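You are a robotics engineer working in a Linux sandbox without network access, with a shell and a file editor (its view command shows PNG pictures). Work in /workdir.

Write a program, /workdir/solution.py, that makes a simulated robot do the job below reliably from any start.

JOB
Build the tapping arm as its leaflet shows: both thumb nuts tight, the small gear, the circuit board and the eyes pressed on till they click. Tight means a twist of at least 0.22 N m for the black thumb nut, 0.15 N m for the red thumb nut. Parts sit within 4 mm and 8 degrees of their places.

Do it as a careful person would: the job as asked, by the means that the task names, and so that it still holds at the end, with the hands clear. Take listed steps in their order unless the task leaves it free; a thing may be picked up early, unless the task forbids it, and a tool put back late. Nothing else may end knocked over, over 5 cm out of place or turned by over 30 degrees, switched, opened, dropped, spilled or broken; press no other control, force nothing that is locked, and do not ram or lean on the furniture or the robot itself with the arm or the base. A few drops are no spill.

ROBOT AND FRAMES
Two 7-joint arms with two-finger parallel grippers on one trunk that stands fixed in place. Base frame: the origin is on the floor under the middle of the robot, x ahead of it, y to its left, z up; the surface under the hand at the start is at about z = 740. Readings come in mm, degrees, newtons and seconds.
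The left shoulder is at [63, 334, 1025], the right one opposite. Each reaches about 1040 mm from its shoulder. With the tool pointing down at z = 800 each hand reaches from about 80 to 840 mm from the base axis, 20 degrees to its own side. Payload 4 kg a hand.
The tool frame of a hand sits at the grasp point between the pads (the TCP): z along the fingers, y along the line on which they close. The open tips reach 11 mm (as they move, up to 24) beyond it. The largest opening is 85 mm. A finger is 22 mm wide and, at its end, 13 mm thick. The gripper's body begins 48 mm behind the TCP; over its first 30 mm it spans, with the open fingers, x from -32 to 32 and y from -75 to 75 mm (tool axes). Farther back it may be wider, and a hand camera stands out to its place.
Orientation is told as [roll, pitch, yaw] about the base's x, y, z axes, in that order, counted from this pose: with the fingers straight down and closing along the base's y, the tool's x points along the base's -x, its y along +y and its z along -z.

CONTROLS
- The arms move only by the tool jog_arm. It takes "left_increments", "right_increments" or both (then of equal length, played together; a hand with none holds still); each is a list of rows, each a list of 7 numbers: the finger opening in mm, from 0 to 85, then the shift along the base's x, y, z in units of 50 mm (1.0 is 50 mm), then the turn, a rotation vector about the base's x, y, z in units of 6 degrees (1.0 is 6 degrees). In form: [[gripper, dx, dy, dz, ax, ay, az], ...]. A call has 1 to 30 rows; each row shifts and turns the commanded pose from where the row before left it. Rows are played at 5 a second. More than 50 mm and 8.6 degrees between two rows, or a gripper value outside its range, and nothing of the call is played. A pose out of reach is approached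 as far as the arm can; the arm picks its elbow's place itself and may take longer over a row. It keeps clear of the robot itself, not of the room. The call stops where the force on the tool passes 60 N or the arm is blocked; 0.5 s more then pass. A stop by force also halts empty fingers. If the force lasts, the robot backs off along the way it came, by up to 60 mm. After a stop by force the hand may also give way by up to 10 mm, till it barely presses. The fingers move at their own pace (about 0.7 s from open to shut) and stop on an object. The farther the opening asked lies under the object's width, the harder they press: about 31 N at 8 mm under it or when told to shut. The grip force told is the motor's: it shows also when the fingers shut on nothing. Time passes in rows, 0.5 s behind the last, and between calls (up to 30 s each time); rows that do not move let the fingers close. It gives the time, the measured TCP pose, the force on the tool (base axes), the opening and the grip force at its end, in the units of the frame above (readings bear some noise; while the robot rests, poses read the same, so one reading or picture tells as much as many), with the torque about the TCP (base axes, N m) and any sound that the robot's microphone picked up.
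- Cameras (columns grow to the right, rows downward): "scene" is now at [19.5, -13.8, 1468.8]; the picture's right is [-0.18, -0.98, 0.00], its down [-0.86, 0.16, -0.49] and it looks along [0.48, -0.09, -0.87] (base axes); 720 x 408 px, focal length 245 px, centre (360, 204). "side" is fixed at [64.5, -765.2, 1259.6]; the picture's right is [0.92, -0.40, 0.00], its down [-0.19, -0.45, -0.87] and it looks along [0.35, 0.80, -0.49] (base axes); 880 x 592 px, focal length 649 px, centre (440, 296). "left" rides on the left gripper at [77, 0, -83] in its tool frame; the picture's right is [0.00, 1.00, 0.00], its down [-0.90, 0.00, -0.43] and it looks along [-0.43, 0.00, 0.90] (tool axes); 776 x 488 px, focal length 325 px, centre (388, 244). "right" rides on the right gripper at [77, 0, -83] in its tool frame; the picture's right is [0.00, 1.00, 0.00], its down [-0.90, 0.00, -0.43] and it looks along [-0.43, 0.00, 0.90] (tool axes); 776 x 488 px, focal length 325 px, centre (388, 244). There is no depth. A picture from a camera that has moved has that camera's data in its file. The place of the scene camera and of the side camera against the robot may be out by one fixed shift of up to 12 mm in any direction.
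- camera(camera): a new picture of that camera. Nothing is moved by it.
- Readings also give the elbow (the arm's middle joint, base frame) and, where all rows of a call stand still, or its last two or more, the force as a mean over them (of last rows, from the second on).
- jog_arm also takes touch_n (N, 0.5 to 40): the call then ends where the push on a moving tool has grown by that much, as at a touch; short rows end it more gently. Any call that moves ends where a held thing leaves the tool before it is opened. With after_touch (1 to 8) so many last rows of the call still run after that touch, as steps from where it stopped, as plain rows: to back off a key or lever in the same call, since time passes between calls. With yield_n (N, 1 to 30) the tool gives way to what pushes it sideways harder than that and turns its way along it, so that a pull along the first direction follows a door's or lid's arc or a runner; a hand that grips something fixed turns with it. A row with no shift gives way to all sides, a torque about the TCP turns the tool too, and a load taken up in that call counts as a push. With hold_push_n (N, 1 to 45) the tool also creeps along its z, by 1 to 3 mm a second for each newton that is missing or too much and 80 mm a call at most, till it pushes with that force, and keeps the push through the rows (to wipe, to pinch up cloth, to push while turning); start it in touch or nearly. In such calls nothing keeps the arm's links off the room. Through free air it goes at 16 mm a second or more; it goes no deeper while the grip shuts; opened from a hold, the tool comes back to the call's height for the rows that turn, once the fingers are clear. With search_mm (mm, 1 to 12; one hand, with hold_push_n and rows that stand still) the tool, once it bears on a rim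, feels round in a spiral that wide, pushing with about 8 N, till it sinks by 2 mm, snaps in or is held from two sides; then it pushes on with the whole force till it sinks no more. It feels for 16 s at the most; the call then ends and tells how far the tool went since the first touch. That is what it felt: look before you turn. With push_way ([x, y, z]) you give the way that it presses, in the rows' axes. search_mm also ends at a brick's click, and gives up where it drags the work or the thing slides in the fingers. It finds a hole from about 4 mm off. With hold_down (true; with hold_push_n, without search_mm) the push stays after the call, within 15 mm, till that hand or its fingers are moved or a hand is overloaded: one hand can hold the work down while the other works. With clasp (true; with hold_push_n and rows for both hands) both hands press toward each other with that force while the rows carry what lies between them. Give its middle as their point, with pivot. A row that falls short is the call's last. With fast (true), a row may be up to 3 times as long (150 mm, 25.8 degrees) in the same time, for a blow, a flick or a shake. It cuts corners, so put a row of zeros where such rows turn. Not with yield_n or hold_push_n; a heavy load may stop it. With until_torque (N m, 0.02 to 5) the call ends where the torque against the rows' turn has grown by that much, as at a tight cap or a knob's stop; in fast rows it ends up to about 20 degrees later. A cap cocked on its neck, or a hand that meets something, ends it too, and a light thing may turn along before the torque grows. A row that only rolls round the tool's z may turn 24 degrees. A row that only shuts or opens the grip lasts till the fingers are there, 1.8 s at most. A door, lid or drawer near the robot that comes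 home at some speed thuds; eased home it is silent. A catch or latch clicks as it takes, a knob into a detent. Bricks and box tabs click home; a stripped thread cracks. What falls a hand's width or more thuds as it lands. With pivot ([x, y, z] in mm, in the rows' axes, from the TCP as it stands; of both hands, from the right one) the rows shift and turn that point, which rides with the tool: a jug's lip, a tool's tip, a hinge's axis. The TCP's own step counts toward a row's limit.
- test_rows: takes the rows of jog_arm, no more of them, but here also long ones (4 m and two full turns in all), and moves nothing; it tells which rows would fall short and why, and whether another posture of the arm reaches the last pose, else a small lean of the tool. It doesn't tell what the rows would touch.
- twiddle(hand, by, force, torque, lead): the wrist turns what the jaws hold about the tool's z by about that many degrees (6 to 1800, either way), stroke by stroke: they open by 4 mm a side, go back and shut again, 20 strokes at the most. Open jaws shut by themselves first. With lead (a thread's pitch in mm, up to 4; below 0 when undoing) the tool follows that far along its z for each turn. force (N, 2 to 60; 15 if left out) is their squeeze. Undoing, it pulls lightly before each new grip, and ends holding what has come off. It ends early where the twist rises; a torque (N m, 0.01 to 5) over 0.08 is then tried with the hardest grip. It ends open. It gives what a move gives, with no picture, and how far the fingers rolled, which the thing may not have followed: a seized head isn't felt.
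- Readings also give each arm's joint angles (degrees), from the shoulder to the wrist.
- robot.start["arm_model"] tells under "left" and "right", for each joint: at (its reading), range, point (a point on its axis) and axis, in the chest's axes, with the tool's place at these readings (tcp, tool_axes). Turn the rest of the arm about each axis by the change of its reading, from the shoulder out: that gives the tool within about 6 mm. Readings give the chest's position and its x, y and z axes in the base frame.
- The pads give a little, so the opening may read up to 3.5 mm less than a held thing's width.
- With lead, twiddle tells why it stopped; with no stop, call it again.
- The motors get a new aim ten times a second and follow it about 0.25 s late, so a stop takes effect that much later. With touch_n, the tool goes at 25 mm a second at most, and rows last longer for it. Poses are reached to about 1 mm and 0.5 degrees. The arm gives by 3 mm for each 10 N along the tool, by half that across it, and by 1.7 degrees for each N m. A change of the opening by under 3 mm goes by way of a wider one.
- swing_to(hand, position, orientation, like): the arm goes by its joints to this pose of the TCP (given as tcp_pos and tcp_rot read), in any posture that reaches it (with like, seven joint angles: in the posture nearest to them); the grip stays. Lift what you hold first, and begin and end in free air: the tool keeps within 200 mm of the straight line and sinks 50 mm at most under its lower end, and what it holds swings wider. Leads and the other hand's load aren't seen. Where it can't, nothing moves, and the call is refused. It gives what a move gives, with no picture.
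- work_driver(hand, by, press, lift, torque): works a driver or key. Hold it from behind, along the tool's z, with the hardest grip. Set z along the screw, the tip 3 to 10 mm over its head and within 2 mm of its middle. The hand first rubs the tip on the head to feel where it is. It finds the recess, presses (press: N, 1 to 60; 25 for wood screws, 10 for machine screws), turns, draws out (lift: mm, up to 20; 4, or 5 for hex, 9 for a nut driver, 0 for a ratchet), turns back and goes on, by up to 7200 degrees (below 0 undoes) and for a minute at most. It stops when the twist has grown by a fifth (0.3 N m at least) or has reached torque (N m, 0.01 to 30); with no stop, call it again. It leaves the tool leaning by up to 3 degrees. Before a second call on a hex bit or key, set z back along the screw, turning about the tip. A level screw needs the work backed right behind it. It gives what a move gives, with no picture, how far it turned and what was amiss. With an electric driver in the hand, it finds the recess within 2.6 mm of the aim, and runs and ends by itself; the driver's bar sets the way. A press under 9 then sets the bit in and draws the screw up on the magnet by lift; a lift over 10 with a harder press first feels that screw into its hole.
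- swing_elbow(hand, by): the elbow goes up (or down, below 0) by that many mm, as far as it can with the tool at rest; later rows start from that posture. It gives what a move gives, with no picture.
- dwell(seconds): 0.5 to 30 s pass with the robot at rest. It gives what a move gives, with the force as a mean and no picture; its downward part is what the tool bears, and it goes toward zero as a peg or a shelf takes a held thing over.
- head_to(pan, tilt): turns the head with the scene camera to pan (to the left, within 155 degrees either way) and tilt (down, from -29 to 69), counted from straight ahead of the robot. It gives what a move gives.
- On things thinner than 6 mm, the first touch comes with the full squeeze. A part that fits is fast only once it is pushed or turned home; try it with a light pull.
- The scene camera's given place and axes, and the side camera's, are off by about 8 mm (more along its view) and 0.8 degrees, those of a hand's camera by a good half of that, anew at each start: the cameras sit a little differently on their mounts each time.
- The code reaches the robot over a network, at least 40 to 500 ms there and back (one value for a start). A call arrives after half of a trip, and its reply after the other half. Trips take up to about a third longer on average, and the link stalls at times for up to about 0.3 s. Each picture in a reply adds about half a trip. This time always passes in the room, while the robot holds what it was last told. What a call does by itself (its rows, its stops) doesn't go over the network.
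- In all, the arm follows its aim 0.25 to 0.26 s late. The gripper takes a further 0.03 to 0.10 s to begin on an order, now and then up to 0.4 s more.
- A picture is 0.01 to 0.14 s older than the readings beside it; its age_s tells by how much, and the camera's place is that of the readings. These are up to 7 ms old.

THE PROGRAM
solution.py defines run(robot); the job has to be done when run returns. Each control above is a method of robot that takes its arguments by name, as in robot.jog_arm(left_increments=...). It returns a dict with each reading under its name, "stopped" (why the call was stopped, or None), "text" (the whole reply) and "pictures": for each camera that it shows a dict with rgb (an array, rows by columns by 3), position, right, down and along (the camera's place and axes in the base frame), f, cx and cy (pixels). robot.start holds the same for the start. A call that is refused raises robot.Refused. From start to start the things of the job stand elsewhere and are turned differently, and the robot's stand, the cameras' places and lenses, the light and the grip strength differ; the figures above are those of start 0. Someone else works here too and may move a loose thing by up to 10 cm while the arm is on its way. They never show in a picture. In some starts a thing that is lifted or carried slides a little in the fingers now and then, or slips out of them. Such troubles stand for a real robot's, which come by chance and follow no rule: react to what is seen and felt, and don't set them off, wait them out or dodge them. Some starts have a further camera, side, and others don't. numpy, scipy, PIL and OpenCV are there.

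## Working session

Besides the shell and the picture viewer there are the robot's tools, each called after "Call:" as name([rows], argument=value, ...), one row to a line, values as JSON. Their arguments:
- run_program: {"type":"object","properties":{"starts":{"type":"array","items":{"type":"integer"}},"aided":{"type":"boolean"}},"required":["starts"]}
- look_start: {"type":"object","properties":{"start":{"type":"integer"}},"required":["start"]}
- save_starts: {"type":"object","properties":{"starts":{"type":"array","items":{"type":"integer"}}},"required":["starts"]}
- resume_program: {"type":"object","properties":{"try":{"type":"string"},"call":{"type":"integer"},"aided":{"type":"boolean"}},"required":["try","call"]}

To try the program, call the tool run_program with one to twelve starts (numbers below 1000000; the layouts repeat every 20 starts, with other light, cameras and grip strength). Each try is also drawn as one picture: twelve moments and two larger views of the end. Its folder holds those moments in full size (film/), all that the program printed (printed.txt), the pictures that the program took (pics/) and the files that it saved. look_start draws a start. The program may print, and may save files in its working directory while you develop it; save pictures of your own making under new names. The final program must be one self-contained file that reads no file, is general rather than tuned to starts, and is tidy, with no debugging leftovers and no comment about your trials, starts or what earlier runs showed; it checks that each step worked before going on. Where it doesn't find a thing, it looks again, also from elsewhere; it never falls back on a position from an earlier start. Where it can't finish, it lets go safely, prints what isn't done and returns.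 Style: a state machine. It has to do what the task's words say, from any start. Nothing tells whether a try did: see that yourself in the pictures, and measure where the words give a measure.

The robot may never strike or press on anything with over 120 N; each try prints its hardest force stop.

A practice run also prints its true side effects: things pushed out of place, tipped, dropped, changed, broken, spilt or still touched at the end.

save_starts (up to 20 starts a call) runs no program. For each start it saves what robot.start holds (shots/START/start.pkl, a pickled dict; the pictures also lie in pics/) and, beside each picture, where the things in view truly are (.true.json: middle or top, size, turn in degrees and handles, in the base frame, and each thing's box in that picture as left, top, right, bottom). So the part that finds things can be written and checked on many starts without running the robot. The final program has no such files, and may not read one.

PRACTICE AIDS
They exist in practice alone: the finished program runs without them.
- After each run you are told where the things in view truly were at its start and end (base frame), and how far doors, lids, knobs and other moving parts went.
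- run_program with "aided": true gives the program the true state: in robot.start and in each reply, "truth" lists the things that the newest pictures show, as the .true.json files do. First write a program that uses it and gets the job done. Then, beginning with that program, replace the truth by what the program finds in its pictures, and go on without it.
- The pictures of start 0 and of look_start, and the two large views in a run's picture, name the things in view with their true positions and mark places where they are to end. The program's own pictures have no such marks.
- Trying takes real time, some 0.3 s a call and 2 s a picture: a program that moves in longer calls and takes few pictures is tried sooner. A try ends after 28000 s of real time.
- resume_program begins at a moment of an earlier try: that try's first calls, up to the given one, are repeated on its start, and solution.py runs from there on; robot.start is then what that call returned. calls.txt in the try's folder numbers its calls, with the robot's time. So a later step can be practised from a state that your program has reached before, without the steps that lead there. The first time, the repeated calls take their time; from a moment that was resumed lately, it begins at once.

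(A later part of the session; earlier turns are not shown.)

Call:
run_program(starts=[0,2,5,12,27,35,38,39,41,43], aided=true)

```text
start 0: the program ran to its end; ended at 1145 s after 426 calls; force stops 0; side effects: none; picture: runs/021_start0/film.png
truly, at the start (base frame, mm): arm base middle [318.0, 41.0, 786.0], turned -90.0 degrees; blue motor middle [435.0, 98.0, 759.0], turned 27.0 degrees; yellow battery middle [401.0, 212.0, 749.0], turned -44.0 degrees; orange spacer middle [343.0, 232.0, 754.0], turned -46.0 degrees; big white gear middle [277.0, 256.0, 745.0], turned -91.0 degrees; teal upper arm middle [596.0, -256.0, 759.0], turned -3.0 degrees; brass ring middle [433.0, 274.0, 744.0], turned -157.0 degrees; white forearm middle [368.0, -178.0, 750.0], turned -69.0 degrees; purple tapper middle [355.0, -290.0, 790.0], turned -90.0 degrees; small red gear middle [363.0, 343.0, 746.0], turned 51.0 degrees; green circuit board middle [487.0, 336.0, 746.0], turned -126.0 degrees; black thumb nut middle [273.0, -295.0, 747.0], turned 57.0 degrees; red thumb nut middle [294.0, -383.0, 746.0], turned 86.0 degrees; googly eye middle [446.0, -149.0, 747.0], turned 105.0 degrees; googly eye middle [271.0, -119.0, 747.0], turned -23.0 degrees; lid middle [450.0, 620.0, 908.0], turned -95.0 degrees
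truly, at the end (base frame, mm): arm base middle [317.0, 40.0, 786.0], turned -91.0 degrees; blue motor middle [301.0, 106.0, 777.0], turned 89.0 degrees; yellow battery middle [277.0, 29.0, 767.0], turned -91.0 degrees; orange spacer middle [338.0, 105.0, 772.0], turned -44.0 degrees; big white gear middle [337.0, 105.0, 792.0], turned -90.0 degrees; teal upper arm middle [337.0, 49.0, 816.0], turned -91.0 degrees; brass ring middle [338.0, 104.0, 815.0], turned -158.0 degrees; white forearm middle [304.0, -26.0, 821.0], turned -147.0 degrees; purple tapper middle [273.0, -46.0, 804.0], turned -88.0 degrees; small red gear middle [301.0, 106.0, 793.0], turned 53.0 degrees; green circuit board middle [363.0, -41.0, 764.0], turned -90.0 degrees; black thumb nut middle [338.0, 105.0, 827.0], turned 32.0 degrees; red thumb nut middle [335.0, -6.0, 831.0], turned 65.0 degrees; googly eye middle [307.0, -44.0, 832.0], turned 93.0 degrees; googly eye middle [289.0, -16.0, 832.0], turned -50.0 degrees; lid middle [450.0, 620.0, 908.0], turned -95.0 degrees
315 EMU drop tapper in carry h146 d2
315 carry: the held thing left the tool
426 The tapping arm is built.

start 2: the program ran to its end; ended at 1170 s after 422 calls; force stops 0; side effects: none; picture: runs/021_start2/film.png
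truly, at the start (base frame, mm): arm base middle [391.0, 31.0, 786.0], turned 95.0 degrees; blue motor middle [358.0, 224.0, 759.0], turned -65.0 degrees; yellow battery middle [399.0, 316.0, 749.0], turned 173.0 degrees; orange spacer middle [460.0, 310.0, 754.0], turned 92.0 degrees; big white gear middle [682.0, 364.0, 745.0], turned -93.0 degrees; teal upper arm middle [551.0, -300.0, 759.0], turned -22.0 degrees; brass ring middle [453.0, 237.0, 744.0], turned -32.0 degrees; white forearm middle [385.0, -218.0, 750.0], turned 76.0 degrees; purple tapper middle [455.0, -290.0, 790.0], turned -90.0 degrees; small red gear middle [334.0, 334.0, 746.0], turned -147.0 degrees; green circuit board middle [523.0, 197.0, 746.0], turned 70.0 degrees; black thumb nut middle [526.0, -14.0, 747.0], turned 94.0 degrees; red thumb nut middle [542.0, 129.0, 746.0], turned 178.0 degrees; googly eye middle [525.0, -153.0, 747.0], turned 97.0 degrees; googly eye middle [475.0, -401.0, 747.0], turned 162.0 degrees; lid middle [550.0, 620.0, 908.0], turned -95.0 degrees
truly, at the end (base frame, mm): arm base middle [390.0, 31.0, 786.0], turned 95.0 degrees; blue motor middle [413.0, -32.0, 777.0], turned -85.0 degrees; yellow battery middle [429.0, 46.0, 767.0], turned 95.0 degrees; orange spacer middle [377.0, -36.0, 772.0], turned 95.0 degrees; big white gear middle [377.0, -36.0, 792.0], turned -129.0 degrees; teal upper arm middle [371.0, 19.0, 816.0], turned 96.0 degrees; brass ring middle [376.0, -35.0, 815.0], turned -16.0 degrees; white forearm middle [393.0, 99.0, 821.0], turned 43.0 degrees; purple tapper middle [420.0, 124.0, 804.0], turned -96.0 degrees; small red gear middle [413.0, -32.0, 793.0], turned -142.0 degrees; green circuit board middle [336.0, 106.0,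 764.0], turned 95.0 degrees; black thumb nut middle [377.0, -36.0, 827.0], turned 78.0 degrees; red thumb nut middle [366.0, 74.0, 831.0], turned 166.0 degrees; googly eye middle [387.0, 116.0, 832.0], turned 120.0 degrees; googly eye middle [410.0, 92.0, 832.0], turned 175.0 degrees; lid middle [550.0, 620.0, 908.0], turned -95.0 degrees
422 The tapping arm is built.

start 5: the program ran to its end; ended at 1191 s after 396 calls; force stops 0; side effects: none; picture: runs/021_start5/film.png
truly, at the start (base frame, mm): arm base middle [355.0, 40.0, 786.0], turned -90.0 degrees; blue motor middle [354.0, 293.0, 759.0], turned 103.0 degrees; yellow battery middle [237.0, 56.0, 749.0], turned -92.0 degrees; orange spacer middle [463.0, 64.0, 754.0], turned 126.0 degrees; big white gear middle [497.0, 377.0, 745.0], turned -99.0 degrees; teal upper arm middle [440.0, -328.0, 759.0], turned -69.0 degrees; brass ring middle [414.0, 224.0, 744.0], turned -26.0 degrees; white forearm middle [320.0, -201.0, 750.0], turned -5.0 degrees; purple tapper middle [355.0, -290.0, 790.0], turned -90.0 degrees; small red gear middle [267.0, 254.0, 746.0], turned -11.0 degrees; green circuit board middle [340.0, 217.0, 746.0], turned 14.0 degrees; black thumb nut middle [230.0, -23.0, 747.0], turned -56.0 degrees; red thumb nut middle [303.0, -349.0, 746.0], turned 116.0 degrees; googly eye middle [591.0, -264.0, 747.0], turned 34.0 degrees; googly eye middle [402.0, -147.0, 747.0], turned -32.0 degrees; leaflet middle [592.0, 40.0, 873.0], turned -90.0 degrees
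truly, at the end (base frame, mm): arm base middle [355.0, 40.0, 786.0], turned -90.0 degrees; blue motor middle [338.0, 104.0, 777.0], turned 90.0 degrees; yellow battery middle [315.0, 27.0, 767.0], turned -90.0 degrees; orange spacer middle [375.0, 105.0, 772.0], turned 126.0 degrees; big white gear middle [375.0, 105.0, 792.0], turned -157.0 degrees; teal upper arm middle [375.0, 51.0, 816.0], turned -90.0 degrees; brass ring middle [374.0, 106.0, 815.0], turned -23.0 degrees; white forearm middle [346.0, -27.0, 821.0], turned -142.0 degrees; purple tapper middle [317.0, -51.0, 804.0], turned -83.0 degrees; small red gear middle [338.0, 104.0, 793.0], turned -7.0 degrees; green circuit board middle [402.0, -40.0, 764.0], turned 90.0 degrees; black thumb nut middle [375.0, 105.0, 827.0], turned -78.0 degrees; red thumb nut middle [375.0, -4.0, 831.0], turned 109.0 degrees; googly eye middle [329.0, -19.0, 832.0], turned -16.0 degrees; googly eye middle [350.0, -45.0, 832.0], turned -43.0 degrees; lid middle [450.0, 620.0, 908.0], turned -95.0 degrees
396 The tapping arm is built.

start 12: the program ran to its end; ended at 1112 s after 391 calls; force stops 0; side effects: none; picture: runs/021_start12/film.png
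truly, at the start (base frame, mm): arm base middle [485.0, -66.0, 786.0], turned -77.0 degrees; blue motor middle [504.0, 247.0, 759.0], turned 29.0 degrees; yellow battery middle [341.0, 176.0, 749.0], turned 59.0 degrees; orange spacer middle [352.0, 277.0, 754.0], turned 162.0 degrees; big white gear middle [535.0, 148.0, 745.0], turned -60.0 degrees; teal upper arm middle [623.0, -391.0, 759.0], turned 14.0 degrees; brass ring middle [398.0, 253.0, 744.0], turned -177.0 degrees; white forearm middle [447.0, -266.0, 750.0], turned -91.0 degrees; purple tapper middle [455.0, -390.0, 790.0], turned -90.0 degrees; small red gear middle [339.0, 14.0, 746.0], turned 8.0 degrees; green circuit board middle [422.0, 174.0, 746.0], turned -104.0 degrees; black thumb nut middle [401.0, -417.0, 747.0], turned -93.0 degrees; red thumb nut middle [542.0, -485.0, 746.0], turned -55.0 degrees; googly eye middle [360.0, -266.0, 747.0], turned -7.0 degrees; googly eye middle [352.0, -45.0, 747.0], turned -60.0 degrees; lid middle [550.0, 520.0, 908.0], turned -95.0 degrees
truly, at the end (base frame, mm): arm base middle [484.0, -67.0, 786.0], turned -78.0 degrees; blue motor middle [455.0, -7.0, 777.0], turned 102.0 degrees; yellow battery middle [448.0, -87.0, 767.0], turned 102.0 degrees; orange spacer middle [490.0, 1.0, 772.0], turned 130.0 degrees; big white gear middle [491.0, 1.0, 792.0], turned -80.0 degrees; teal upper arm middle [501.0, -53.0, 816.0], turned -78.0 degrees; brass ring middle [490.0, 2.0, 815.0], turned -175.0 degrees; white forearm middle [488.0, -134.0, 821.0], turned -131.0 degrees; purple tapper middle [463.0, -162.0, 804.0], turned -84.0 degrees; small red gear middle [455.0, -7.0, 793.0], turned -18.0 degrees; green circuit board middle [547.0, -135.0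, 764.0], turned 102.0 degrees; black thumb nut middle [490.0, 1.0, 827.0], turned -105.0 degrees; red thumb nut middle [512.0, -107.0, 831.0], turned -58.0 degrees; googly eye middle [470.0, -129.0, 832.0], turned -5.0 degrees; googly eye middle [496.0, -151.0, 832.0], turned -59.0 degrees; magnifying glass middle [420.0, 820.0, 829.0], turned -86.0 degrees
391 The tapping arm is built.

start 27: the program ran to its end; ended at 380 s after 201 calls; force stops 0; side effects: none; picture: runs/021_start27/film.png
truly, at the start (base frame, mm): arm base middle [355.0, -60.0, 786.0], turned -90.0 degrees; blue motor middle [308.0, 265.0, 759.0], turned -25.0 degrees; yellow battery middle [406.0, 215.0, 749.0], turned -54.0 degrees; orange spacer middle [245.0, -132.0, 754.0], turned 136.0 degrees; big white gear middle [240.0, 11.0, 745.0], turned -77.0 degrees; teal upper arm middle [447.0, -330.0, 759.0], turned -100.0 degrees; brass ring middle [333.0, 143.0, 744.0], turned 8.0 degrees; white forearm middle [352.0, -252.0, 750.0], turned -94.0 degrees; purple tapper middle [355.0, -390.0, 790.0], turned -90.0 degrees; small red gear middle [432.0, 139.0, 746.0], turned -136.0 degrees; green circuit board middle [564.0, 196.0, 746.0], turned 11.0 degrees; black thumb nut middle [415.0, -451.0, 747.0], turned 129.0 degrees; red thumb nut middle [377.0, -342.0, 746.0], turned 158.0 degrees; googly eye middle [434.0, -215.0, 747.0], turned -159.0 degrees; googly eye middle [276.0, -219.0, 747.0], turned 113.0 degrees; leaflet middle [592.0, -60.0, 873.0], turned -90.0 degrees
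truly, at the end (base frame, mm): arm base middle [355.0, -60.0, 786.0], turned -90.0 degrees; blue motor middle [338.0, 5.0, 777.0], turned -91.0 degrees; yellow battery middle [315.0, -72.0, 767.0], turned -90.0 degrees; orange spacer middle [245.0, -132.0, 754.0], turned 136.0 degrees; big white gear middle [240.0, 11.0, 745.0], turned -77.0 degrees; teal upper arm middle [447.0, -330.0, 759.0], turned -100.0 degrees; brass ring middle [333.0, 143.0, 744.0], turned 8.0 degrees; white forearm middle [352.0, -252.0, 750.0], turned -94.0 degrees; purple tapper middle [355.0, -390.0, 790.0], turned -90.0 degrees; small red gear middle [432.0, 139.0, 746.0], turned -136.0 degrees; green circuit board middle [633.0, 200.0, 746.0], turned 16.0 degrees; black thumb nut middle [415.0, -451.0, 747.0], turned 129.0 degrees; red thumb nut middle [377.0, -342.0, 746.0], turned 158.0 degrees; googly eye middle [434.0, -215.0, 747.0], turned -159.0 degrees; googly eye middle [276.0, -219.0, 747.0], turned 113.0 degrees; lid middle [450.0, 520.0, 908.0], turned -95.0 degrees
122 approach: a part is not where it was
128 rescue: no hand can take the board
132 rescue: no hand can take the board
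157 inspect: it found no way there; nothing moved
157 rescue: no hand can take the board
161 inspect: it found no way there; nothing moved
165 inspect: it found no way there; nothing moved
169 inspect: it found no way there; nothing moved
198 rescue: no hand can take the board
201 Not done: board, small gear, spacer, big gear, upper arm, ring, black nut, forearm, tapper, red nut, eye, eye

start 35: the program ran to its end; ended at 1496 s after 527 calls; force stops 0; side effects: none; picture: runs/021_start35/film.png
truly, at the start (base frame, mm): arm base middle [677.0, -16.0, 786.0], turned -103.0 degrees; blue motor middle [662.0, 170.0, 759.0], turned 24.0 degrees; yellow battery middle [847.0, 274.0, 749.0], turned -109.0 degrees; orange spacer middle [593.0, 341.0, 754.0], turned -6.0 degrees; big white gear middle [767.0, 168.0, 745.0], turned -113.0 degrees; teal upper arm middle [873.0, -291.0, 759.0], turned -159.0 degrees; brass ring middle [704.0, 259.0, 744.0], turned -143.0 degrees; white forearm middle [679.0, -250.0, 750.0], turned -92.0 degrees; purple tapper middle [705.0, -340.0, 790.0], turned -90.0 degrees; small red gear middle [806.0, 58.0, 746.0], turned -31.0 degrees; green circuit board middle [623.0, 282.0, 746.0], turned 2.0 degrees; black thumb nut middle [645.0, -364.0, 747.0], turned 107.0 degrees; red thumb nut middle [749.0, -343.0, 746.0], turned -19.0 degrees; googly eye middle [730.0, -433.0, 747.0], turned 125.0 degrees; googly eye middle [694.0, -456.0, 747.0], turned -1.0 degrees
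truly, at the end (base frame, mm): arm base middle [677.0, -15.0, 786.0], turned -103.0 degrees; blue motor middle [676.0, 51.0, 777.0], turned 77.0 degrees; yellow battery middle [635.0, -19.0, 767.0], turned -103.0 degrees; orange spacer middle [712.0, 44.0, 772.0], turned -62.0 degrees; big white gear middle [712.0, 43.0, 792.0], turned -117.0 degrees; teal upper arm middle [700.0, -10.0, 816.0], turned -103.0 degrees; brass ring middle [711.0, 43.0, 815.0], turned -140.0 degrees; white forearm middle [654.0, -78.0, 821.0], turned -156.0 degrees; purple tapper middle [620.0, -93.0, 804.0], turned -98.0 degrees; small red gear middle [676.0, 51.0, 793.0], turned -23.0 degrees; green circuit board middle [705.0, -104.0, 764.0], turned 77.0 degrees; black thumb nut middle [712.0, 43.0, 827.0], turned 178.0 degrees; red thumb nut middle [688.0, -64.0, 831.0], turned -27.0 degrees; googly eye middle [654.0, -97.0, 832.0], turned 59.0 degrees; googly eye middle [640.0, -66.0, 832.0], turned 0.0 degrees
190 EMU drop spacer in align h122 d2
190 align: the held thing left the tool
278 EMU drop ring in carry h20 d121
278 carry: the held thing left the tool
479 EMU drop eye in carry h28 d162
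479 carry: the held thing left the tool
527 The tapping arm is built.

start 38: the program ran to its end; ended at 1764 s after 661 calls; force stops 0; side effects: none; picture: runs/021_start38/film.png
truly, at the start (base frame, mm): arm base middle [471.0, 64.0, 786.0], turned -105.0 degrees; blue motor middle [357.0, 367.0, 759.0], turned 68.0 degrees; yellow battery middle [433.0, 361.0, 749.0], turned -2.0 degrees; orange spacer middle [575.0, 343.0, 754.0], turned 69.0 degrees; big white gear middle [450.0, 243.0, 745.0], turned 179.0 degrees; teal upper arm middle [543.0, -192.0, 759.0], turned -84.0 degrees; brass ring middle [651.0, 361.0, 744.0], turned -17.0 degrees; white forearm middle [451.0, -202.0, 750.0], turned -146.0 degrees; purple tapper middle [455.0, -290.0, 790.0], turned -90.0 degrees; small red gear middle [659.0, 296.0, 746.0], turned 103.0 degrees; green circuit board middle [535.0, 275.0, 746.0], turned 86.0 degrees; black thumb nut middle [330.0, 47.0, 747.0], turned 130.0 degrees; red thumb nut middle [354.0, -176.0, 746.0], turned 104.0 degrees; googly eye middle [474.0, -381.0, 747.0], turned -175.0 degrees; googly eye middle [534.0, -328.0, 747.0], turned -115.0 degrees; lid middle [550.0, 620.0, 908.0], turned -95.0 degrees
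truly, at the end (base frame, mm): arm base middle [471.0, 64.0, 786.0], turned -105.0 degrees; blue motor middle [472.0, 132.0, 777.0], turned 75.0 degrees; yellow battery middle [430.0, 63.0, 767.0], turned 75.0 degrees; orange spacer middle [508.0, 121.0, 772.0], turned 70.0 degrees; big white gear middle [507.0, 121.0, 792.0], turned -129.0 degrees; teal upper arm middle [494.0, 68.0, 816.0], turned -105.0 degrees; brass ring middle [508.0, 121.0, 815.0], turned -23.0 degrees; white forearm middle [445.0, 2.0, 821.0], turned -160.0 degrees; purple tapper middle [410.0, -11.0, 804.0], turned -76.0 degrees; small red gear middle [472.0, 132.0, 793.0], turned 15.0 degrees; green circuit board middle [496.0, -26.0, 764.0], turned 75.0 degrees; black thumb nut middle [507.0, 121.0, 827.0], turned 113.0 degrees; red thumb nut middle [479.0, 15.0, 831.0], turned 93.0 degrees; googly eye middle [444.0, -17.0, 832.0], turned -154.0 degrees; googly eye middle [432.0, 15.0, 832.0], turned -156.0 degrees; lid middle [550.0, 620.0, 908.0], turned -95.0 degrees
90 EMU drop battery in carry h42 d114
90 carry: the held thing left the tool
184 EMU drop battery in align h44 d1
184 align: the held thing left the tool
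225 EMU drop motor in carry h72 d1
225 carry: the held thing left the tool
264 EMU drop board in carry h114 d193
264 carry: the held thing left the tool
446 carry: stopped in row 12 (left hand): the held thing left the tool; the commanded pose is now the measured one
661 The tapping arm is built.

start 39: the program ran to its end; ended at 2033 s after 762 calls; force stops 0; side effects: none; picture: runs/021_start39/film.png
truly, at the start (base frame, mm): arm base middle [454.0, -43.0, 786.0], turned -86.0 degrees; blue motor middle [439.0, 250.0, 759.0], turned 15.0 degrees; yellow battery middle [507.0, 189.0, 749.0], turned 126.0 degrees; orange spacer middle [348.0, 13.0, 754.0], turned -95.0 degrees; big white gear middle [603.0, 210.0, 745.0], turned 174.0 degrees; teal upper arm middle [594.0, -385.0, 759.0], turned -137.0 degrees; brass ring middle [400.0, 164.0, 744.0], turned 64.0 degrees; white forearm middle [431.0, -297.0, 750.0], turned 13.0 degrees; purple tapper middle [455.0, -390.0, 790.0], turned -90.0 degrees; small red gear middle [517.0, 257.0, 746.0], turned -123.0 degrees; green circuit board middle [449.0, 144.0, 746.0], turned -89.0 degrees; black thumb nut middle [381.0, -221.0, 747.0], turned 140.0 degrees; red thumb nut middle [459.0, -230.0, 746.0], turned -2.0 degrees; googly eye middle [560.0, -259.0, 747.0], turned -101.0 degrees; googly eye middle [325.0, -267.0, 747.0], turned -40.0 degrees; leaflet middle [689.0, -61.0, 873.0], turned -91.0 degrees
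truly, at the end (base frame, mm): arm base middle [454.0, -43.0, 786.0], turned -86.0 degrees; blue motor middle [433.0, 20.0, 777.0], turned 94.0 degrees; yellow battery middle [415.0, -58.0, 767.0], turned 94.0 degrees; orange spacer middle [469.0, 23.0, 772.0], turned -89.0 degrees; big white gear middle [469.0, 23.0, 792.0], turned 130.0 degrees; teal upper arm middle [472.0, -32.0, 816.0], turned -86.0 degrees; brass ring middle [469.0, 23.0, 815.0], turned 71.0 degrees; white forearm middle [449.0, -111.0, 821.0], turned -138.0 degrees; purple tapper middle [421.0, -136.0, 804.0], turned -98.0 degrees; small red gear middle [433.0, 20.0, 793.0], turned -124.0 degrees; green circuit board middle [507.0, -119.0, 764.0], turned -86.0 degrees; black thumb nut middle [469.0, 23.0, 827.0], turned 121.0 degrees; red thumb nut middle [476.0, -86.0, 831.0], turned -8.0 degrees; googly eye middle [432.0, -104.0, 832.0], turned -165.0 degrees; googly eye middle [454.0, -129.0, 832.0], turned -44.0 degrees; magnifying glass middle [420.0, 820.0, 829.0], turned -86.0 degrees
88 carry: stopped in row 3 (left hand): the held thing left the tool; the commanded pose is now the measured one
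211 EMU drop board in carry h126 d0
211 carry: the held thing left the tool
321 EMU drop small gear in align h73 d1
321 align: the held thing left the tool
361 EMU drop small gear in carry h18 d99
361 carry: the held thing left the tool
442 EMU drop big gear in carry h40 d129
442 carry: the held thing left the tool
636 lower: the forearm stopped 6.4 mm short
646 verify: the forearm is not at its seat
762 The tapping arm is built.

start 41: the program ran to its end; ended at 4090 s after 1745 calls; force stops 0; side effects: none; picture: runs/021_start41/film.png
truly, at the start (base frame, mm): arm base middle [505.0, -10.0, 786.0], turned -90.0 degrees; blue motor middle [394.0, -85.0, 759.0], turned 28.0 degrees; yellow battery middle [698.0, 245.0, 749.0], turned 173.0 degrees; orange spacer middle [449.0, 242.0, 754.0], turned -123.0 degrees; big white gear middle [495.0, 318.0, 745.0], turned 76.0 degrees; teal upper arm middle [547.0, -250.0, 759.0], turned -88.0 degrees; brass ring middle [585.0, 153.0, 744.0], turned -167.0 degrees; white forearm middle [475.0, -224.0, 750.0], turned -102.0 degrees; purple tapper middle [505.0, -340.0, 790.0], turned -90.0 degrees; small red gear middle [392.0, 164.0, 746.0], turned 78.0 degrees; green circuit board middle [386.0, 5.0, 746.0], turned -44.0 degrees; black thumb nut middle [599.0, -390.0, 747.0], turned 114.0 degrees; red thumb nut middle [373.0, -252.0, 746.0], turned 1.0 degrees; googly eye middle [640.0, -294.0, 747.0], turned -3.0 degrees; googly eye middle [454.0, -335.0, 747.0], turned 17.0 degrees; lid middle [600.0, 570.0, 908.0], turned -95.0 degrees
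truly, at the end (base frame, mm): arm base middle [501.0, -5.0, 786.0], turned -91.0 degrees; blue motor middle [486.0, 60.0, 777.0], turned 89.0 degrees; yellow battery middle [460.0, -15.0, 767.0], turned 89.0 degrees; orange spacer middle [523.0, 59.0, 772.0], turned -128.0 degrees; big white gear middle [523.0, 59.0, 792.0], turned 166.0 degrees; teal upper arm middle [522.0, 5.0, 816.0], turned -91.0 degrees; brass ring middle [523.0, 59.0, 815.0], turned -167.0 degrees; white forearm middle [473.0, -54.0, 780.0], turned 179.0 degrees; purple tapper middle [433.0, -167.0, 747.0], turned 16.0 degrees; small red gear middle [486.0, 60.0, 793.0], turned 78.0 degrees; green circuit board middle [546.0, -86.0, 764.0], turned -91.0 degrees; black thumb nut middle [523.0, 59.0, 827.0], turned 101.0 degrees; red thumb nut middle [521.0, -50.0, 831.0], turned 4.0 degrees; googly eye middle [640.0, -294.0, 747.0], turned -3.0 degrees; googly eye middle [454.0, -339.0, 747.0], turned 57.0 degrees; lid middle [600.0, 570.0, 908.0], turned -95.0 degrees
131 take: stopped in row 6 (left hand): the force on the tool changed by as much as was asked; the commanded pose 
140 approach: a part is not where it was
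199 EMU drop spacer in align h116 d0
199 align: the held thing left the tool
259 EMU drop upper arm in carry h62 d198
259 carry: the held thing left the tool
806 EMU drop forearm in carry h35 d111
806 carry: the held thing left the tool
866 EMU drop tapper in carry h101 d205
866 carry: the held thing left the tool
919 verify: the tapper is not at its seat
946 confirm: the tapper has not stayed at its seat
985 ease_out: the tapper is caught
1032 verify: the tapper is not at its seat
1092 press: the eye did not click
1106 press: the eye did not click
1136 press: the eye did not click
1152 press: the eye did not click
1184 press: the eye did not click
1201 press: the eye did not click
1233 press: the eye did not click
1250 press: the eye did not click
1280 press: the eye did not click
1297 press: the eye did not click
1329 press: the eye did not click
1336 verify: the eye is not at its seat
1375 press: the eye did not click
1392 press: the eye did not click
1428 press: the eye did not click
1444 press: the eye did not click
1473 verify: the eye is not at its seat
1490 press: the eye did not click
1523 press: the eye did not click
1540 press: the eye did not click
1572 press: the eye did not click
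1586 press: the eye did not click
1622 press: the eye did not click
1636 press: the eye did not click
1670 press: the eye did not click
1687 press: the eye did not click
1724 press: the eye did not click
1734 verify: the eye is not at its seat
1745 Not done: eye, eye

start 43: the program ran to its end; ended at 1332 s after 431 calls; force stops 0; side effects: none; picture: runs/021_start43/film.png
truly, at the start (base frame, mm): arm base middle [355.0, -110.0, 786.0], turned -90.0 degrees; blue motor middle [252.0, 190.0, 759.0], turned -16.0 degrees; yellow battery middle [283.0, 139.0, 749.0], turned 4.0 degrees; orange spacer middle [254.0, 237.0, 754.0], turned 70.0 degrees; big white gear middle [254.0, 66.0, 745.0], turned 90.0 degrees; teal upper arm middle [414.0, -358.0, 759.0], turned -96.0 degrees; brass ring middle [439.0, 129.0, 744.0], turned 48.0 degrees; white forearm middle [301.0, -293.0, 750.0], turned -177.0 degrees; purple tapper middle [355.0, -440.0, 790.0], turned -90.0 degrees; small red gear middle [627.0, 194.0, 746.0], turned -49.0 degrees; green circuit board middle [360.0, 106.0, 746.0], turned -100.0 degrees; black thumb nut middle [350.0, -381.0, 747.0], turned 9.0 degrees; red thumb nut middle [556.0, -379.0, 746.0], turned -53.0 degrees; googly eye middle [461.0, -217.0, 747.0], turned -12.0 degrees; googly eye middle [410.0, -260.0, 747.0], turned 67.0 degrees; leaflet middle [592.0, -110.0, 873.0], turned -90.0 degrees
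truly, at the end (base frame, mm): arm base middle [355.0, -111.0, 786.0], turned -90.0 degrees; blue motor middle [339.0, -46.0, 777.0], turned -91.0 degrees; yellow battery middle [315.0, -122.0, 767.0], turned 89.0 degrees; orange spacer middle [376.0, -46.0, 772.0], turned 130.0 degrees; big white gear middle [375.0, -45.0, 792.0], turned 91.0 degrees; teal upper arm middle [374.0, -101.0, 816.0], turned -91.0 degrees; brass ring middle [376.0, -46.0, 815.0], turned 38.0 degrees; white forearm middle [344.0, -179.0, 821.0], turned -143.0 degrees; purple tapper middle [315.0, -201.0, 804.0], turned -89.0 degrees; small red gear middle [339.0, -46.0, 793.0], turned -47.0 degrees; green circuit board middle [401.0, -191.0, 764.0], turned -90.0 degrees; black thumb nut middle [376.0, -46.0, 827.0], turned -4.0 degrees; red thumb nut middle [374.0, -156.0, 831.0], turned -72.0 degrees; googly eye middle [348.0, -197.0, 832.0], turned 115.0 degrees; googly eye middle [328.0, -170.0, 832.0], turned 74.0 degrees; lid middle [450.0, 470.0, 908.0], turned -95.0 degrees
178 EMU drop spacer in carry h123 d1
178 carry: the held thing left the tool
360 approach: a part is not where it was
431 The tapping arm is built.
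```

```bash
cd /workdir; sed -n '/^12[0-9] choose/,$p' runs/021_start27/log.txt | grep -v "^  File\|^    [a-z~ ]\|^Trace" | cut -c1-200 | head -50; grep -n "choose ==" runs/021_start27/log.txt
```

```text
3:75 choose == battery left 0.8 w48 lean 0  
11:98 choose == motor left 2.9 w40 lean 0  
19:117 choose == board left 6.1 w50 lean -16  
```

```bash
cd /workdir && sed -n '/EMU drop upper arm/,/^1106/p' runs/021_start41/log.txt | grep -v "^  File\|^    [a-z~ ]\|^Trace\|TOUCH $\|twiddle" | cut -c1-170
```

```text
EMU drop upper arm in carry h62 d198
carry: the held thing left the tool
260 inspect upper arm:[-0.3  0.1  0.8] y0.6 t8/8 askew m2.49 2.52  [20s]
285 rescue right 4.0 w21 lean 8>8 tilt 8>8  [10s]
289 take w19.7  
293 ease_out   
297 set_down   
300 inspect upper arm:[ 0.4 -0.1  0.3] y-0.1 t2/0 askew m2.64 2.63  [23s]
328 rescue left 3.0 w21 lean 0>0 tilt 2>0  [11s]
332 take w19.9  
336 ease_out   
339 set_down   
342 inspect upper arm:[0.2 0.2 0.4] y0.2 askew m2.63 2.65  [24s]
367 rescue left 3.4 w21 lean 0>0 tilt 0>0  [11s]
371 take w20.0  
375 ease_out   
378 set_down   
381 inspect upper arm:[-0.5  0.3  0.7] y0.7 askew m2.63 2.56  [22s]
407 rescue left 3.5 w21 lean 0>0 tilt 1>1  [10s]
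411 take w19.8  
415 ease_out   
418 set_down   
421 inspect upper arm:[-0.  -0.9  0.7] y-0.3 askew m2.63 2.47  [19s]
447 rescue left 2.1 w21 lean 0>0 tilt 0>0  [8s]
451 take w20.2  
455 ease_out   
458 set_down   
461 inspect upper arm:[ 0.7 -0.3  0.5] y0.0 askew m2.49 2.56  [18s]
486 rescue left 3.4 w21 lean 0>0 tilt 1>1  [7s]
491 take w19.9  
495 ease_out   
498 set_down   
501 inspect upper arm:[ 0.  -0.   0.2] y0.3 askew m2.47 2.51  [12s]
526 rescue left 2.1 w21 lean 0>0 tilt 1>1  [7s]
531 take w19.9  
535 ease_out   
538 set_down   
541 inspect upper arm:[0.4 0.1 0.2] y0.2 t2/0 askew m2.56 2.49  [11s]
567 rescue left 3.5 w21 lean 0>0 tilt 2>0  [7s]
571 take w19.8  
575 ease_out   
578 set_down   
581 inspect upper arm:[-0.1 -0.3  0.6] y-0.7 askew m2.54 2.52  [16s]
607 rescue left 2.8 w21 lean 0>0 tilt 1>0  [11s]
611 take w20.3  
615 ease_out   
618 set_down   
621 inspect upper arm:[-0.   0.1  0.8] y0.0 t2/0 askew m2.51 2.52  [23s]
646 rescue left 3.5 w21 lean 0>0 tilt 2>0  [10s]
651 take w20.0  
655 ease_out   
658 set_down   
661 inspect upper arm:[ 0.8 -0.4  0.2] y0.0 askew m2.50 2.47  [18s]
686 rescue left 2.1 w21 lean 0>0 tilt 0>0  [10s]
690 take w20.0  
694 ease_out   
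697 set_down   
700 inspect upper arm:[-0.4  0.1  0. ] y-0.1 UP m2.51 2.56  [17s]
725 choose == upper arm left 0.3 w20 lean 0  
725 approach upper arm:[-0.6  0.1  0. ] y-0.1 upp=0.69 
730 take w20.2  
736 align upper arm:[-0.5 -0.  -0.2] y-0.5 base:[-0.1 -0.5  0.2] y-0.0 upp=0.64 bas=0.53 
    > 743 jog_arm SEARCHED 
741 lower gap -0.1 F[ 0.1 -0.1  0.6]  
744 verify upper arm:[ 0.1 -0.8  0.6] y0.1 upp=0.63 bas=0.45 
747 confirm upper arm:[0.  0.2 0.4] y0.1 base:[-0.   0.2  0.3] y-0.0 bas=0.52 upp=0.63 
748 choose == ring left 0.9 w24 lean 0  
748 approach ring:[ 0.4 -0.5  0.5] rin=0.81 
752 take w23.0  
758 align ring:[ 0.  -0.2 -0.4] base:[ 0.7 -0.2  0.2] y0.0 rin=0.69 bas=0.47 
761 lower gap -0.4 F[-0.7 -0.3 -0.7]  
762 verify ring:[ 0.1 -0.2  0.2] rin=0.62 bas=0.37 
765 confirm ring:[-0.2 -0.2  0.5] base:[ 0.5 -0.3  0.2] y0.0 bas=0.50 rin=0.80 
766 choose == black nut right 0.3 w34 lean 0  
766 approach black nut:[ 0.  -0.5  0. ] bla=0.53 
773 take w32.8  
780 align black nut:[-0.8 -0.8  0.2] base:[-0.2 -0.3  0.2] y-0.1 bla=0.53 bas=0.59 
785 lower gap 7.4 F[ 0.2  0.4 -1.2]  
786 verify black nut:[ 0.2 -0.   0.2] bla=0.57 bas=0.61 
787 tighten gap 2.4 F[0.1 0.  0.3]  
793 confirm black nut:[ 0.  -0.4 -0. ] base:[ 0.4 -0.9  0.3] y-0.1 bas=0.57 bla=0.42 
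794 choose == forearm right 0.4 w20 lean 0  
794 approach forearm:[-0.5 -0.5  0. ] y0.3 for=0.53 
798 take w19.9  
EMU drop forearm in carry h35 d111
carry: the held thing left the tool
807 inspect forearm:[ 0.  -0.4  0. ] y-0.2 UP m2.52 2.25  [26s]
832 choose == forearm right 0.6 w20 lean 0  
832 approach forearm:[-0.1 -0.9  0. ] y-0.3 for=0.58 
836 take w20.0  
842 align forearm:[ 0.  -0.3 -0.3] y-0.1 base:[ 0.7 -0.8  0.3] y-0.2 upper arm:[-0.3 -0.2  0.4] y-0.2 for=0.57 bas=0.54 upp=0.66 
    > 849 jog_arm SEARCHED 
847 lower gap -0.1 F[-0.1 -0.8 -0.4]  
850 verify forearm:[ 0.   0.  -0.4] y0.5 t1/1 for=0.53 bas=0.52 upp=0.66 
853 confirm forearm:[-0.7 -0.  -0.1] y-0.1 t3/4 base:[ 0.1 -0.3  0.3] y-0.2 bas=0.56 for=0.55 
854 choose == tapper right 0.0 w16 lean 0  
854 approach tapper:[0.3 0.1 0. ] tap=0.39 
858 take w15.7  
EMU drop tapper in carry h101 d205
carry: the held thing left the tool
867 inspect tapper:[ 0.2  0.6 -0.7] askew m2.03 2.10  [18s]
893 rescue right 2.5 w17 lean 0>1 direct  [14s]
897 take w15.5  
901 ease_out   
904 align tapper:[ 0.1 -1.  -0.4] t3/1 base:[ 0.8 -0.3  0.3] y-0.1 forearm:[ 0.2  0.6 -0.3] y-0.4 t4/4 tap=0.60 bas=0.63 for=0.63 
909 lower gap 71.2 F[0.6 0.2 0. ]  
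    > 911 jog_arm SEARCHED 
    > 915 jog_arm SEARCHED 
909 thread_through gap 4.6 F[ 0.6 -0.8  0.7]  
918 verify tapper:[-0.  -0.3 -0.5] t7/7 tap=0.37 bas=0.40 for=0.20 
verify: the tapper is not at its seat
922 align tapper:[ 0.4 -0.6 -0.4] t3/1 base:[0.6 0.5 0.3] y-0.2 forearm:[ 16.9 -14.6 -64.3] y-33.5 t4/5 tap=0.34 bas=0.45 for=0.12 
927 lower gap 69.8 F[-0.7  0.6  0.8]  
927 thread_through gap -1.6 F[-0.2  0.1  0.1]  
930 verify tapper:[ 0.4 -0.3 -0.8] t0/3 tap=0.31 bas=0.47 for=0.12 
933 confirm tapper:- base:[0.3 0.3 0.3] y-0.1 bas=0.52 tap=0.21 [4s]
confirm: the tapper has not stayed at its seat
948 inspect tapper:[-0.3  0.  -0.8] t36/35 askew m1.42 1.52  [19s]
974 rescue right 7.7 w24 lean 8>-20 direct  [11s]
979 take w20.8  
983 ease_out   
ease_out: the tapper is caught
987 inspect tapper:[-0.8 -0.6  0. ] t36/34 askew m1.41 1.54  [18s]
1013 rescue right 6.4 w17 lean -8>28 direct  [11s]
1017 take w15.9  
1021 ease_out   
1024 align tapper:[-4.3  0.6 -4.8] t4/1 base:[-0.4 -0.1  0.3] y-0.0 forearm:[12.  -8.3 39.7] y-27.4 t4/14 tap=0.61 bas=0.53 for=0.14 
1026 lower gap 69.6 F[-0.6  0.5 -1.3]  
    > 1030 jog_arm SEARCHED 
1026 thread_through gap 4.9 F[-1.2  0.4  0.7]  
1031 verify tapper:[-6.   0.5 -4.8] t3/5 tap=0.63 bas=0.48 for=0.14 
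verify: the tapper is not at its seat
1035 align tapper:[-6.   0.7 -4.7] t0/8 base:[-0.5 -0.1  0.3] y-0.0 forearm:[ 14.  -18.2  33.7] y-23.4 t4/62 tap=0.80 bas=0.50 for=0.08 
1037 lower gap 69.6 F[ 0.2 -0.9 -0.6]  
    > 1041 jog_arm SEARCHED 
1037 thread_through gap 1.6 F[0.8 0.1 0.5]  
1042 verify tapper:[-4.2  0.  -4.4] t0/6 tap=0.75 bas=0.40 for=0.16 
1045 confirm tapper:[31.2 79.  56.8] t3/87 base:[-0.2 -0.1  0.3] y-0.1 bas=0.46 tap=0.31 
1046 choose == red nut right 0.3 w26 lean 0  
1046 approach red nut:[-0.4  0.3  0. ] red=0.65 sma=0.20 
1050 take w25.9  
1056 align red nut:[0.6 0.6 0. ] t2/0 base:[-0.1  0.2  0.3] y-0.1 upper arm:[0.2 0.4 0.5] y-0.1 red=0.64 bas=0.42 upp=0.53 
1059 lower gap 5.7 F[ 0.2 -0.6  0.3]  
1060 verify red nut:[ 0.1  0.2 -0.4] t2/0 red=0.57 bas=0.49 upp=0.55 
1061 tighten gap 3.8 F[-0.9 -0.1  0.3]  
1067 confirm red nut:[0.2 0.3 0. ] base:[ 0.5 -0.1  0.3] y-0.1 bas=0.48 red=0.42 
1068 choose == eye right 1.8 w17 lean 0  
1068 approach eye:[ 0.5 -0.8 -0.3] eye=0.59 
1072 take w15.8  
1079 align eye:[-0.4  0.4 -0.7] t1/1 base:[ 0.9 -0.1  0.3] y-0.2 forearm:[ 14.2 -18.2  33.7] y-22.5 t4/62 eye=0.60 bas=0.52 for=0.20 
1083 lower gap -5.7 F[0.  0.3 0. ]  
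1084 verify eye:[-0.3  0.3 -0. ] t0/1 eye=0.64 bas=0.55 for=0.20 
1085 press gap -20.9 F[-0.8 -0.2  1.7]  
press: the eye did not click
1095 align eye:[-0.1  0.3 -0.3] t1/1 base:[ 0.6 -0.2  0.3] y-0.1 forearm:[ 13.9 -18.3  33.7] y-22.5 t4/62 eye=0.55 bas=0.52 for=0.19 
1097 lower gap -3.5 F[ 0.4 -0.3 -0.3]  
1098 verify eye:[-0.6 -0.3  0.1] t0/1 eye=0.64 bas=0.54 for=0.20 
1099 press gap -20.9 F[-1.1  0.5  1.6]  
press: the eye did not click
1107 take_back   
1110 set_down   
1113 choose == eye right 3.3 w17 lean 0  
1113 approach eye:[-0.   0.5 -0.3] eye=0.74 
1117 take w16.5  
1123 align eye:[ 0.1  0.3 -0.4] t1/1 base:[ 0.9 -0.3  0.3] y-0.2 forearm:[ 14.1 -18.4  33.7] y-22.6 t4/62 eye=0.45 bas=0.44 for=0.19 
1127 lower gap -3.2 F[-0.3 -0.6 -0.3]  
1128 verify eye:[ 0.   0.3 -0.5] eye=0.57 bas=0.44 for=0.19 
1129 press gap -66.6 F[ 0.7  0.  -0.8]  
press: the eye did not click
1139 align eye:[-1.7 -0.4 -2.5] t0/1 base:[ 0.5 -0.5  0.3] y-0.1 forearm:[ 13.9 -20.6  33.7] y-23.5 t4/66 eye=0.52 bas=0.38 for=0.14 
1143 lower gap -4.2 F[-0.4  0.5 -0.7]  
1144 verify eye:[-1.4 -1.1 -2.7] eye=0.48 bas=0.40 for=0.21 
1145 press gap -67.9 F[ 2.1 -1.6  1.8]  
press: the eye did not click
1153 take_back   
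1156 set_down   
1159 choose == eye right 4.2 w17 lean -8  
1159 approach eye:[ 0.1  0.4 -0.3] eye=0.59 
1163 take w16.7  
1170 align eye:[-0.1  0.1 -0.9] base:[ 0.9 -0.4  0.3] y-0.1 forearm:[ 23.2 -22.5  32.7] y-10.5 t4/4 eye=0.67 bas=0.40 for=0.14 
1175 lower gap -3.5 F[ 0.4  0.7 -0.6]  
1176 verify eye:[-0.1 -0.3 -0.9] t0/1 eye=0.73 bas=0.38 for=0.14 
1177 press gap -66.8 F[-0.8  0.   2. ]  
press: the eye did not click
1187 align eye:[ 0.  -0.7 -1.1] t1/1 base:[ 0.8 -0.4  0.3] y-0.1 forearm:[ 16.2 -18.5  37.7] y21.5 t4/34 eye=0.65 bas=0.42 for=0.19 
1192 lower gap -3.9 F[0.2 0.5 0.9]  
1193 verify eye:[-0.4  0.  -0.3] t0/1 eye=0.64 bas=0.38 for=0.17 
1194 press gap -67.2 F[ 0.6 -0.3  1.1]  
press: the eye did not click
1202 take_back   
1205 set_down   
1208 choose == eye right 5.3 w17 lean 0  
1208 approach eye:[ 0.4 -0.6 -0.3] eye=0.57 
1212 take w16.7  
1219 align eye:[-0.1 -0.1 -0.5] t1/1 base:[-0.2 -0.2  0.3] y-0.2 forearm:[ 17.1 -18.3  37.7] y27.5 t4/34 eye=0.56 bas=0.44 for=0.19 
1224 lower gap -4.6 F[-0.7  0.9 -0.3]  
1225 verify eye:[ 0.2 -0.   0. ] t0/1 eye=0.56 bas=0.45 for=0.19 
1226 press gap -66.9 F[-0.1 -0.1  1.5]  
press: the eye did not click
1236 align eye:[-0.4  0.1 -0.8] t1/1 base:[-0.2  0.1  0.3] y-0.2 forearm:[ 17.  -18.   37.7] y28.4 t4/33 eye=0.57 bas=0.44 for=0.20 
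1241 lower gap -4.4 F[-0.1 -0.2  0.4]  
1242 verify eye:[ 0.6  0.1 -0.8] eye=0.51 bas=0.45 for=0.17 
1243 press gap -66.7 F[-0.6 -0.3  0.2]  
press: the eye did not click
1251 take_back   
1254 set_down   
1257 choose == eye right 6.0 w17 lean 16  
1257 approach eye:[-0.5  0.  -0.3] eye=0.77 
1261 take w16.8  
1268 align eye:[ 0.3  0.6 -0. ] t1/1 base:[-0.2  0.   0.3] y-0.1 forearm:[ 17.1 -18.1  37.7] y29.5 t4/33 eye=0.50 bas=0.56 for=0.21 
1271 lower gap -4.4 F[0.2 0.1 0.3]  
1272 verify eye:[-0.2 -0.4 -0.7] t0/1 eye=0.56 bas=0.62 for=0.19 
1273 press gap -28.1 F[ 0.  -0.2  0.7]  
press: the eye did not click
1283 align eye:[-0.1  0.3  0.1] t0/1 base:[-0.3 -0.1  0.3] y-0.1 forearm:[ 17.1 -18.2  37.7] y29.6 t4/33 eye=0.56 bas=0.55 for=0.17 
1288 lower gap -4.4 F[0.  0.1 1.6]  
1289 verify eye:[0.  0.3 0.2] t0/1 eye=0.62 bas=0.61 for=0.22 
1290 press gap -66.2 F[4.2 1.4 0.7]  
press: the eye did not click
1298 take_back   
1301 set_down   
1304 choose == eye right 6.8 w17 lean -8  
1304 approach eye:[-0.2 -0.  -0.3] eye=0.60 
1308 take w16.6  
1315 align eye:[-0.6  0.1 -1. ] base:[0.7 0.  0.3] y-0.3 forearm:[ 16.7 -18.1  37.7] y30.3 t4/33 eye=0.60 bas=0.36 for=0.20 
1320 lower gap -3.6 F[ 0.6 -0.3  0.4]  
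1321 verify eye:[ 0.3 -0.2 -0. ] t1/2 eye=0.58 bas=0.35 for=0.18 
1322 press gap -66.7 F[0.  0.1 1.1]  
press: the eye did not click
1332 align eye:[-0.4  0.5 -0.3] t2/1 base:[0.9 0.  0.3] y-0.4 forearm:[ 16.9 -17.   38.7] y32.3 t4/32 eye=0.51 bas=0.36 for=0.19 
1334 lower gap -5.0 F[ 0.3 -0.3 -0.4]  
1335 verify eye:[-0.3  0.3 -0.5] t0/1 eye=0.64 bas=0.35 for=0.16 
verify: the eye is not at its seat
1337 take_back   
1340 set_down   
1343 choose == eye left 6.8 w17 lean 24  
    > 1351 swing_to  [-34.4, 0.5, -34.2, 90.7, 0.4, 89.0, 110.3] [-25.1, 4.9, 33.9, 91.9, -2.7, 83.8, 139.3]
1343 approach eye:[ 0.3 -0.6 -0.3] eye=0.67 
1355 take w16.8  
1362 align eye:[ 0.2 -0.3 -0.3] t1/1 base:[0.5 0.2 0.3] y-0.2 forearm:[ 16.8 -16.9  38.7] y32.4 t4/32 eye=0.52 bas=0.40 for=0.20 
1366 lower gap -4.8 F[-0.1 -0.4 -0.7]  
1367 verify eye:[-0.4 -0.1 -0.2] t0/1 eye=0.60 bas=0.41 for=0.18 
1368 press gap -57.0 F[ 2.4 -4.1  2. ]  
press: the eye did not click
1378 align eye:[ 0.3  0.2 -0.4] t0/1 base:[0.3 0.6 0.3] y-0.4 forearm:[ 17.3 -16.5  38.7] y33.2 t4/32 eye=0.54 bas=0.41 for=0.18 
1383 lower gap -4.9 F[ 0.1  0.7 -0.2]  
1384 verify eye:[-0.1 -0.6  0.6] t0/1 eye=0.58 bas=0.41 for=0.18 
1385 press gap -56.3 F[ 0.9 -2.7  2.2]  
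press: the eye did not click
1393 take_back   
1396 set_down   
1399 choose == eye right 7.2 w17 lean 8  
1399 approach eye:[-0.  -0.  -0.3] eye=0.70 
1407 take w16.6  
1414 align eye:[-0.1 -0.3 -0.2] t1/1 base:[0.4 0.3 0.3] y-0.5 forearm:[ 17.3 -17.7  38.7] y33.2 t4/32 eye=0.60 bas=0.44 for=0.14 
1419 lower gap -3.3 F[ 0.9 -0.3 -0.3]  
1420 verify eye:[ 0.5 -0.2  0.3] t0/1 eye=0.71 bas=0.47 for=0.19 
1421 press gap -31.0 F[ 0.  -0.3  0.6]  
press: the eye did not click
1431 align eye:[ 0.2 -0.5  0.3] t0/1 base:[0.2 0.3 0.3] y-0.5 forearm:[ 17.2 -17.8  38.7] y33.2 t4/32 eye=0.61 bas=0.43 for=0.13 
1435 lower gap -5.3 F[-1.1 -0.5 -0.6]  
1436 verify eye:[-0.3 -0.2  0.4] t0/1 eye=0.69 bas=0.47 for=0.17 
1437 press gap -29.9 F[ 0.1 -0.4  0.2]  
press: the eye did not click
1445 take_back   
1448 set_down   
1451 choose == eye left 7.8 w17 lean -24  
1451 approach eye:[ 0.3  0.2 -0.3] eye=0.49 
1459 take w16.6  
1466 align eye:[ 0.  -0.4 -0.4] base:[0.1 0.4 0.3] y-0.6 forearm:[ 16.9 -17.7  38.7] y33.1 t4/32 eye=0.63 bas=0.28 for=0.15 
1471 lower gap -4.3 F[ 0.4  0.  -0.3]  
1472 verify eye:[ 0.4 -0.2 -1.2] t0/3 eye=0.58 bas=0.29 for=0.14 
verify: the eye is not at its seat
1476 align eye:[-0.3  0.8 -0.5] t1/3 base:[-0.1  0.6  0.3] y-0.6 forearm:[ 16.7 -17.4  38.7] y33.0 t4/32 eye=0.60 bas=0.29 for=0.14 
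1481 lower gap -4.3 F[ 0.7 -0.3 -0.8]  
1482 verify eye:[-0.3  0.1 -0.9] t1/3 eye=0.55 bas=0.29 for=0.12 
1483 press gap -67.1 F[-0.2 -2.   2.7]  
press: the eye did not click
1491 take_back   
1494 set_down   
1497 choose == eye right 8.0 w17 lean 8  
1497 approach eye:[-0.3 -0.3 -0.3] eye=0.58 
1505 take w16.8  
1512 align eye:[ 0.1  0.1 -0.9] base:[0.6 0.2 0.3] y-0.6 forearm:[ 17.4 -16.8  38.7] y34.1 t4/32 eye=0.55 bas=0.28 for=0.10 
1514 lower gap -3.4 F[-0.1  0.3 -0.9]  
1515 verify eye:[-0.1 -0.8  0.2] t1/1 eye=0.52 bas=0.29 for=0.10 
1516 press gap -66.4 F[4.3 2.4 0.5]  
press: the eye did not click
1526 align eye:[-0.2 -0.2 -0.4] base:[-0.  -0.1  0.3] y0.3 forearm:[ 16.7 -17.1  38.7] y35.0 t4/32 eye=0.58 bas=0.31 for=0.09 
1531 lower gap -4.1 F[0.5 0.2 0.4]  
1532 verify eye:[ 0.2  0.  -0.5] t1/1 eye=0.56 bas=0.30 for=0.10 
1533 press gap -66.7 F[4.1 2.4 1.7]  
press: the eye did not click
1541 take_back   
1544 set_down   
1547 choose == eye right 8.8 w17 lean 0  
1547 approach eye:[ 0.4  0.  -0.3] eye=0.59 
1551 take w16.8  
1558 align eye:[ 0.2  0.  -0.4] base:[ 0.8 -0.   0.3] y0.1 forearm:[ 17.3 -17.   38.7] y35.7 t4/32 eye=0.58 bas=0.41 for=0.14 
1563 lower gap -4.6 F[-0.1 -0.2 -0.2]  
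1564 verify eye:[-0.  -0.4 -1. ] t0/1 eye=0.61 bas=0.44 for=0.18 
1565 press gap -22.4 F[-0.4 -1.7  1.2]  
press: the eye did not click
1575 align eye:[-0.5 -0.4 -0.8] t0/1 base:[-0.2 -0.3  0.3] y0.1 forearm:[ 17.3 -17.3  38.7] y35.8 t4/32 eye=0.66 bas=0.41 for=0.18 
1577 lower gap -4.7 F[-0.4 -0.4  0. ]  
1578 verify eye:[ 0.  -0.6 -0.1] t0/1 eye=0.67 bas=0.43 for=0.18 
1579 press gap -23.0 F[-0.5 -0.4  0.2]  
press: the eye did not click
1587 take_back   
1590 set_down   
1593 choose == eye left 8.8 w17 lean 24  
1593 approach eye:[ 0.5 -0.4 -0.3] eye=0.63 
1601 take w16.7  
1608 align eye:[-0.   0.4  0. ] base:[-0.7  0.2  0.3] y0.2 forearm:[ 15.8 -16.7  38.7] y35.8 t4/31 eye=0.56 bas=0.39 for=0.21 
1613 lower gap -4.6 F[0.3 0.7 1. ]  
1614 verify eye:[ 0.5  0.2 -1. ] t0/1 eye=0.61 bas=0.32 for=0.27 
1615 press gap -56.6 F[ 3.3 -6.3  2.1]  
press: the eye did not click
1625 align eye:[ 0.1  0.7 -0.8] t0/1 base:[-0.4  0.8  0.3] y-0.0 forearm:[ 16.9 -16.1  38.7] y35.6 t4/31 eye=0.57 bas=0.40 for=0.19 
1627 lower gap -4.4 F[-0.4  0.1 -0.4]  
1628 verify eye:[-0.8  0.1 -0.7] t0/1 eye=0.63 bas=0.34 for=0.28 
1629 press gap -56.4 F[ 5.2 -5.4  1.8]  
press: the eye did not click
1637 take_back   
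1640 set_down   
1643 choose == eye right 9.2 w17 lean -8  
1643 approach eye:[-0.2  0.5 -0.3] eye=0.56 
1652 take w16.7  
1659 align eye:[-0.3 -0.3 -0.7] base:[ 0.8 -0.2  0.3] y-0.4 forearm:[ 16.7 -17.1  38.7] y36.3 t4/31 eye=0.52 bas=0.31 for=0.18 
1661 lower gap -2.8 F[ 0.6  0.9 -0.5]  
1662 verify eye:[ 0.5  0.1 -0.3] t0/1 eye=0.71 bas=0.34 for=0.16 
1663 press gap -66.8 F[0.1 0.2 1.6]  
press: the eye did not click
1673 align eye:[-0.7 -0.3 -1.5] t1/1 base:[0.7 0.1 0.3] y-0.7 forearm:[ 16.3 -16.7  38.7] y36.0 t4/31 eye=0.52 bas=0.35 for=0.17 
1678 lower gap -3.1 F[0.4 0.2 0.7]  
1679 verify eye:[-0.6 -0.3 -0.5] t0/1 eye=0.58 bas=0.35 for=0.17 
1680 press gap -67.0 F[-0.3 -0.1 -0.2]  
press: the eye did not click
1688 take_back   
1691 set_down   
1694 choose == eye left 9.5 w17 lean -24  
1694 approach eye:[-0.1  0.6 -0.3] eye=0.60 
1703 take w16.5  
1710 align eye:[-0.2  0.4 -0.3] t2/0 base:[0.4 0.4 0.3] y-0.5 forearm:[ 16.2 -16.4  38.7] y36.1 t4/31 eye=0.64 bas=0.28 for=0.13 
1715 lower gap -3.2 F[ 0.4 -0.7 -0.6]  
1716 verify eye:[-0.2  0.4 -0.7] t1/1 eye=0.68 bas=0.27 for=0.13 
1717 press gap -67.0 F[ 0.5 -1.9  2.4]  
press: the eye did not click
1727 align eye:[ 0.4  0.3 -0.8] t1/1 base:[0.1 0.2 0.3] y-0.4 forearm:[ 15.9 -16.7  38.7] y35.2 t4/32 eye=0.71 bas=0.26 for=0.12 
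1732 lower gap -4.0 F[-0.3  0.2  0. ]  
1733 verify eye:[ 0.1  0.2 -1.6] t1/2 eye=0.63 bas=0.27 for=0.13 
verify: the eye is not at its seat
1734 give_up   
1735 take_back   
1738 set_down   
1741 withdraw   
Not done: eye, eye
1745 report   
  END clock 4090.3 calls 1745 cpu 698.866365042 MB 413
```

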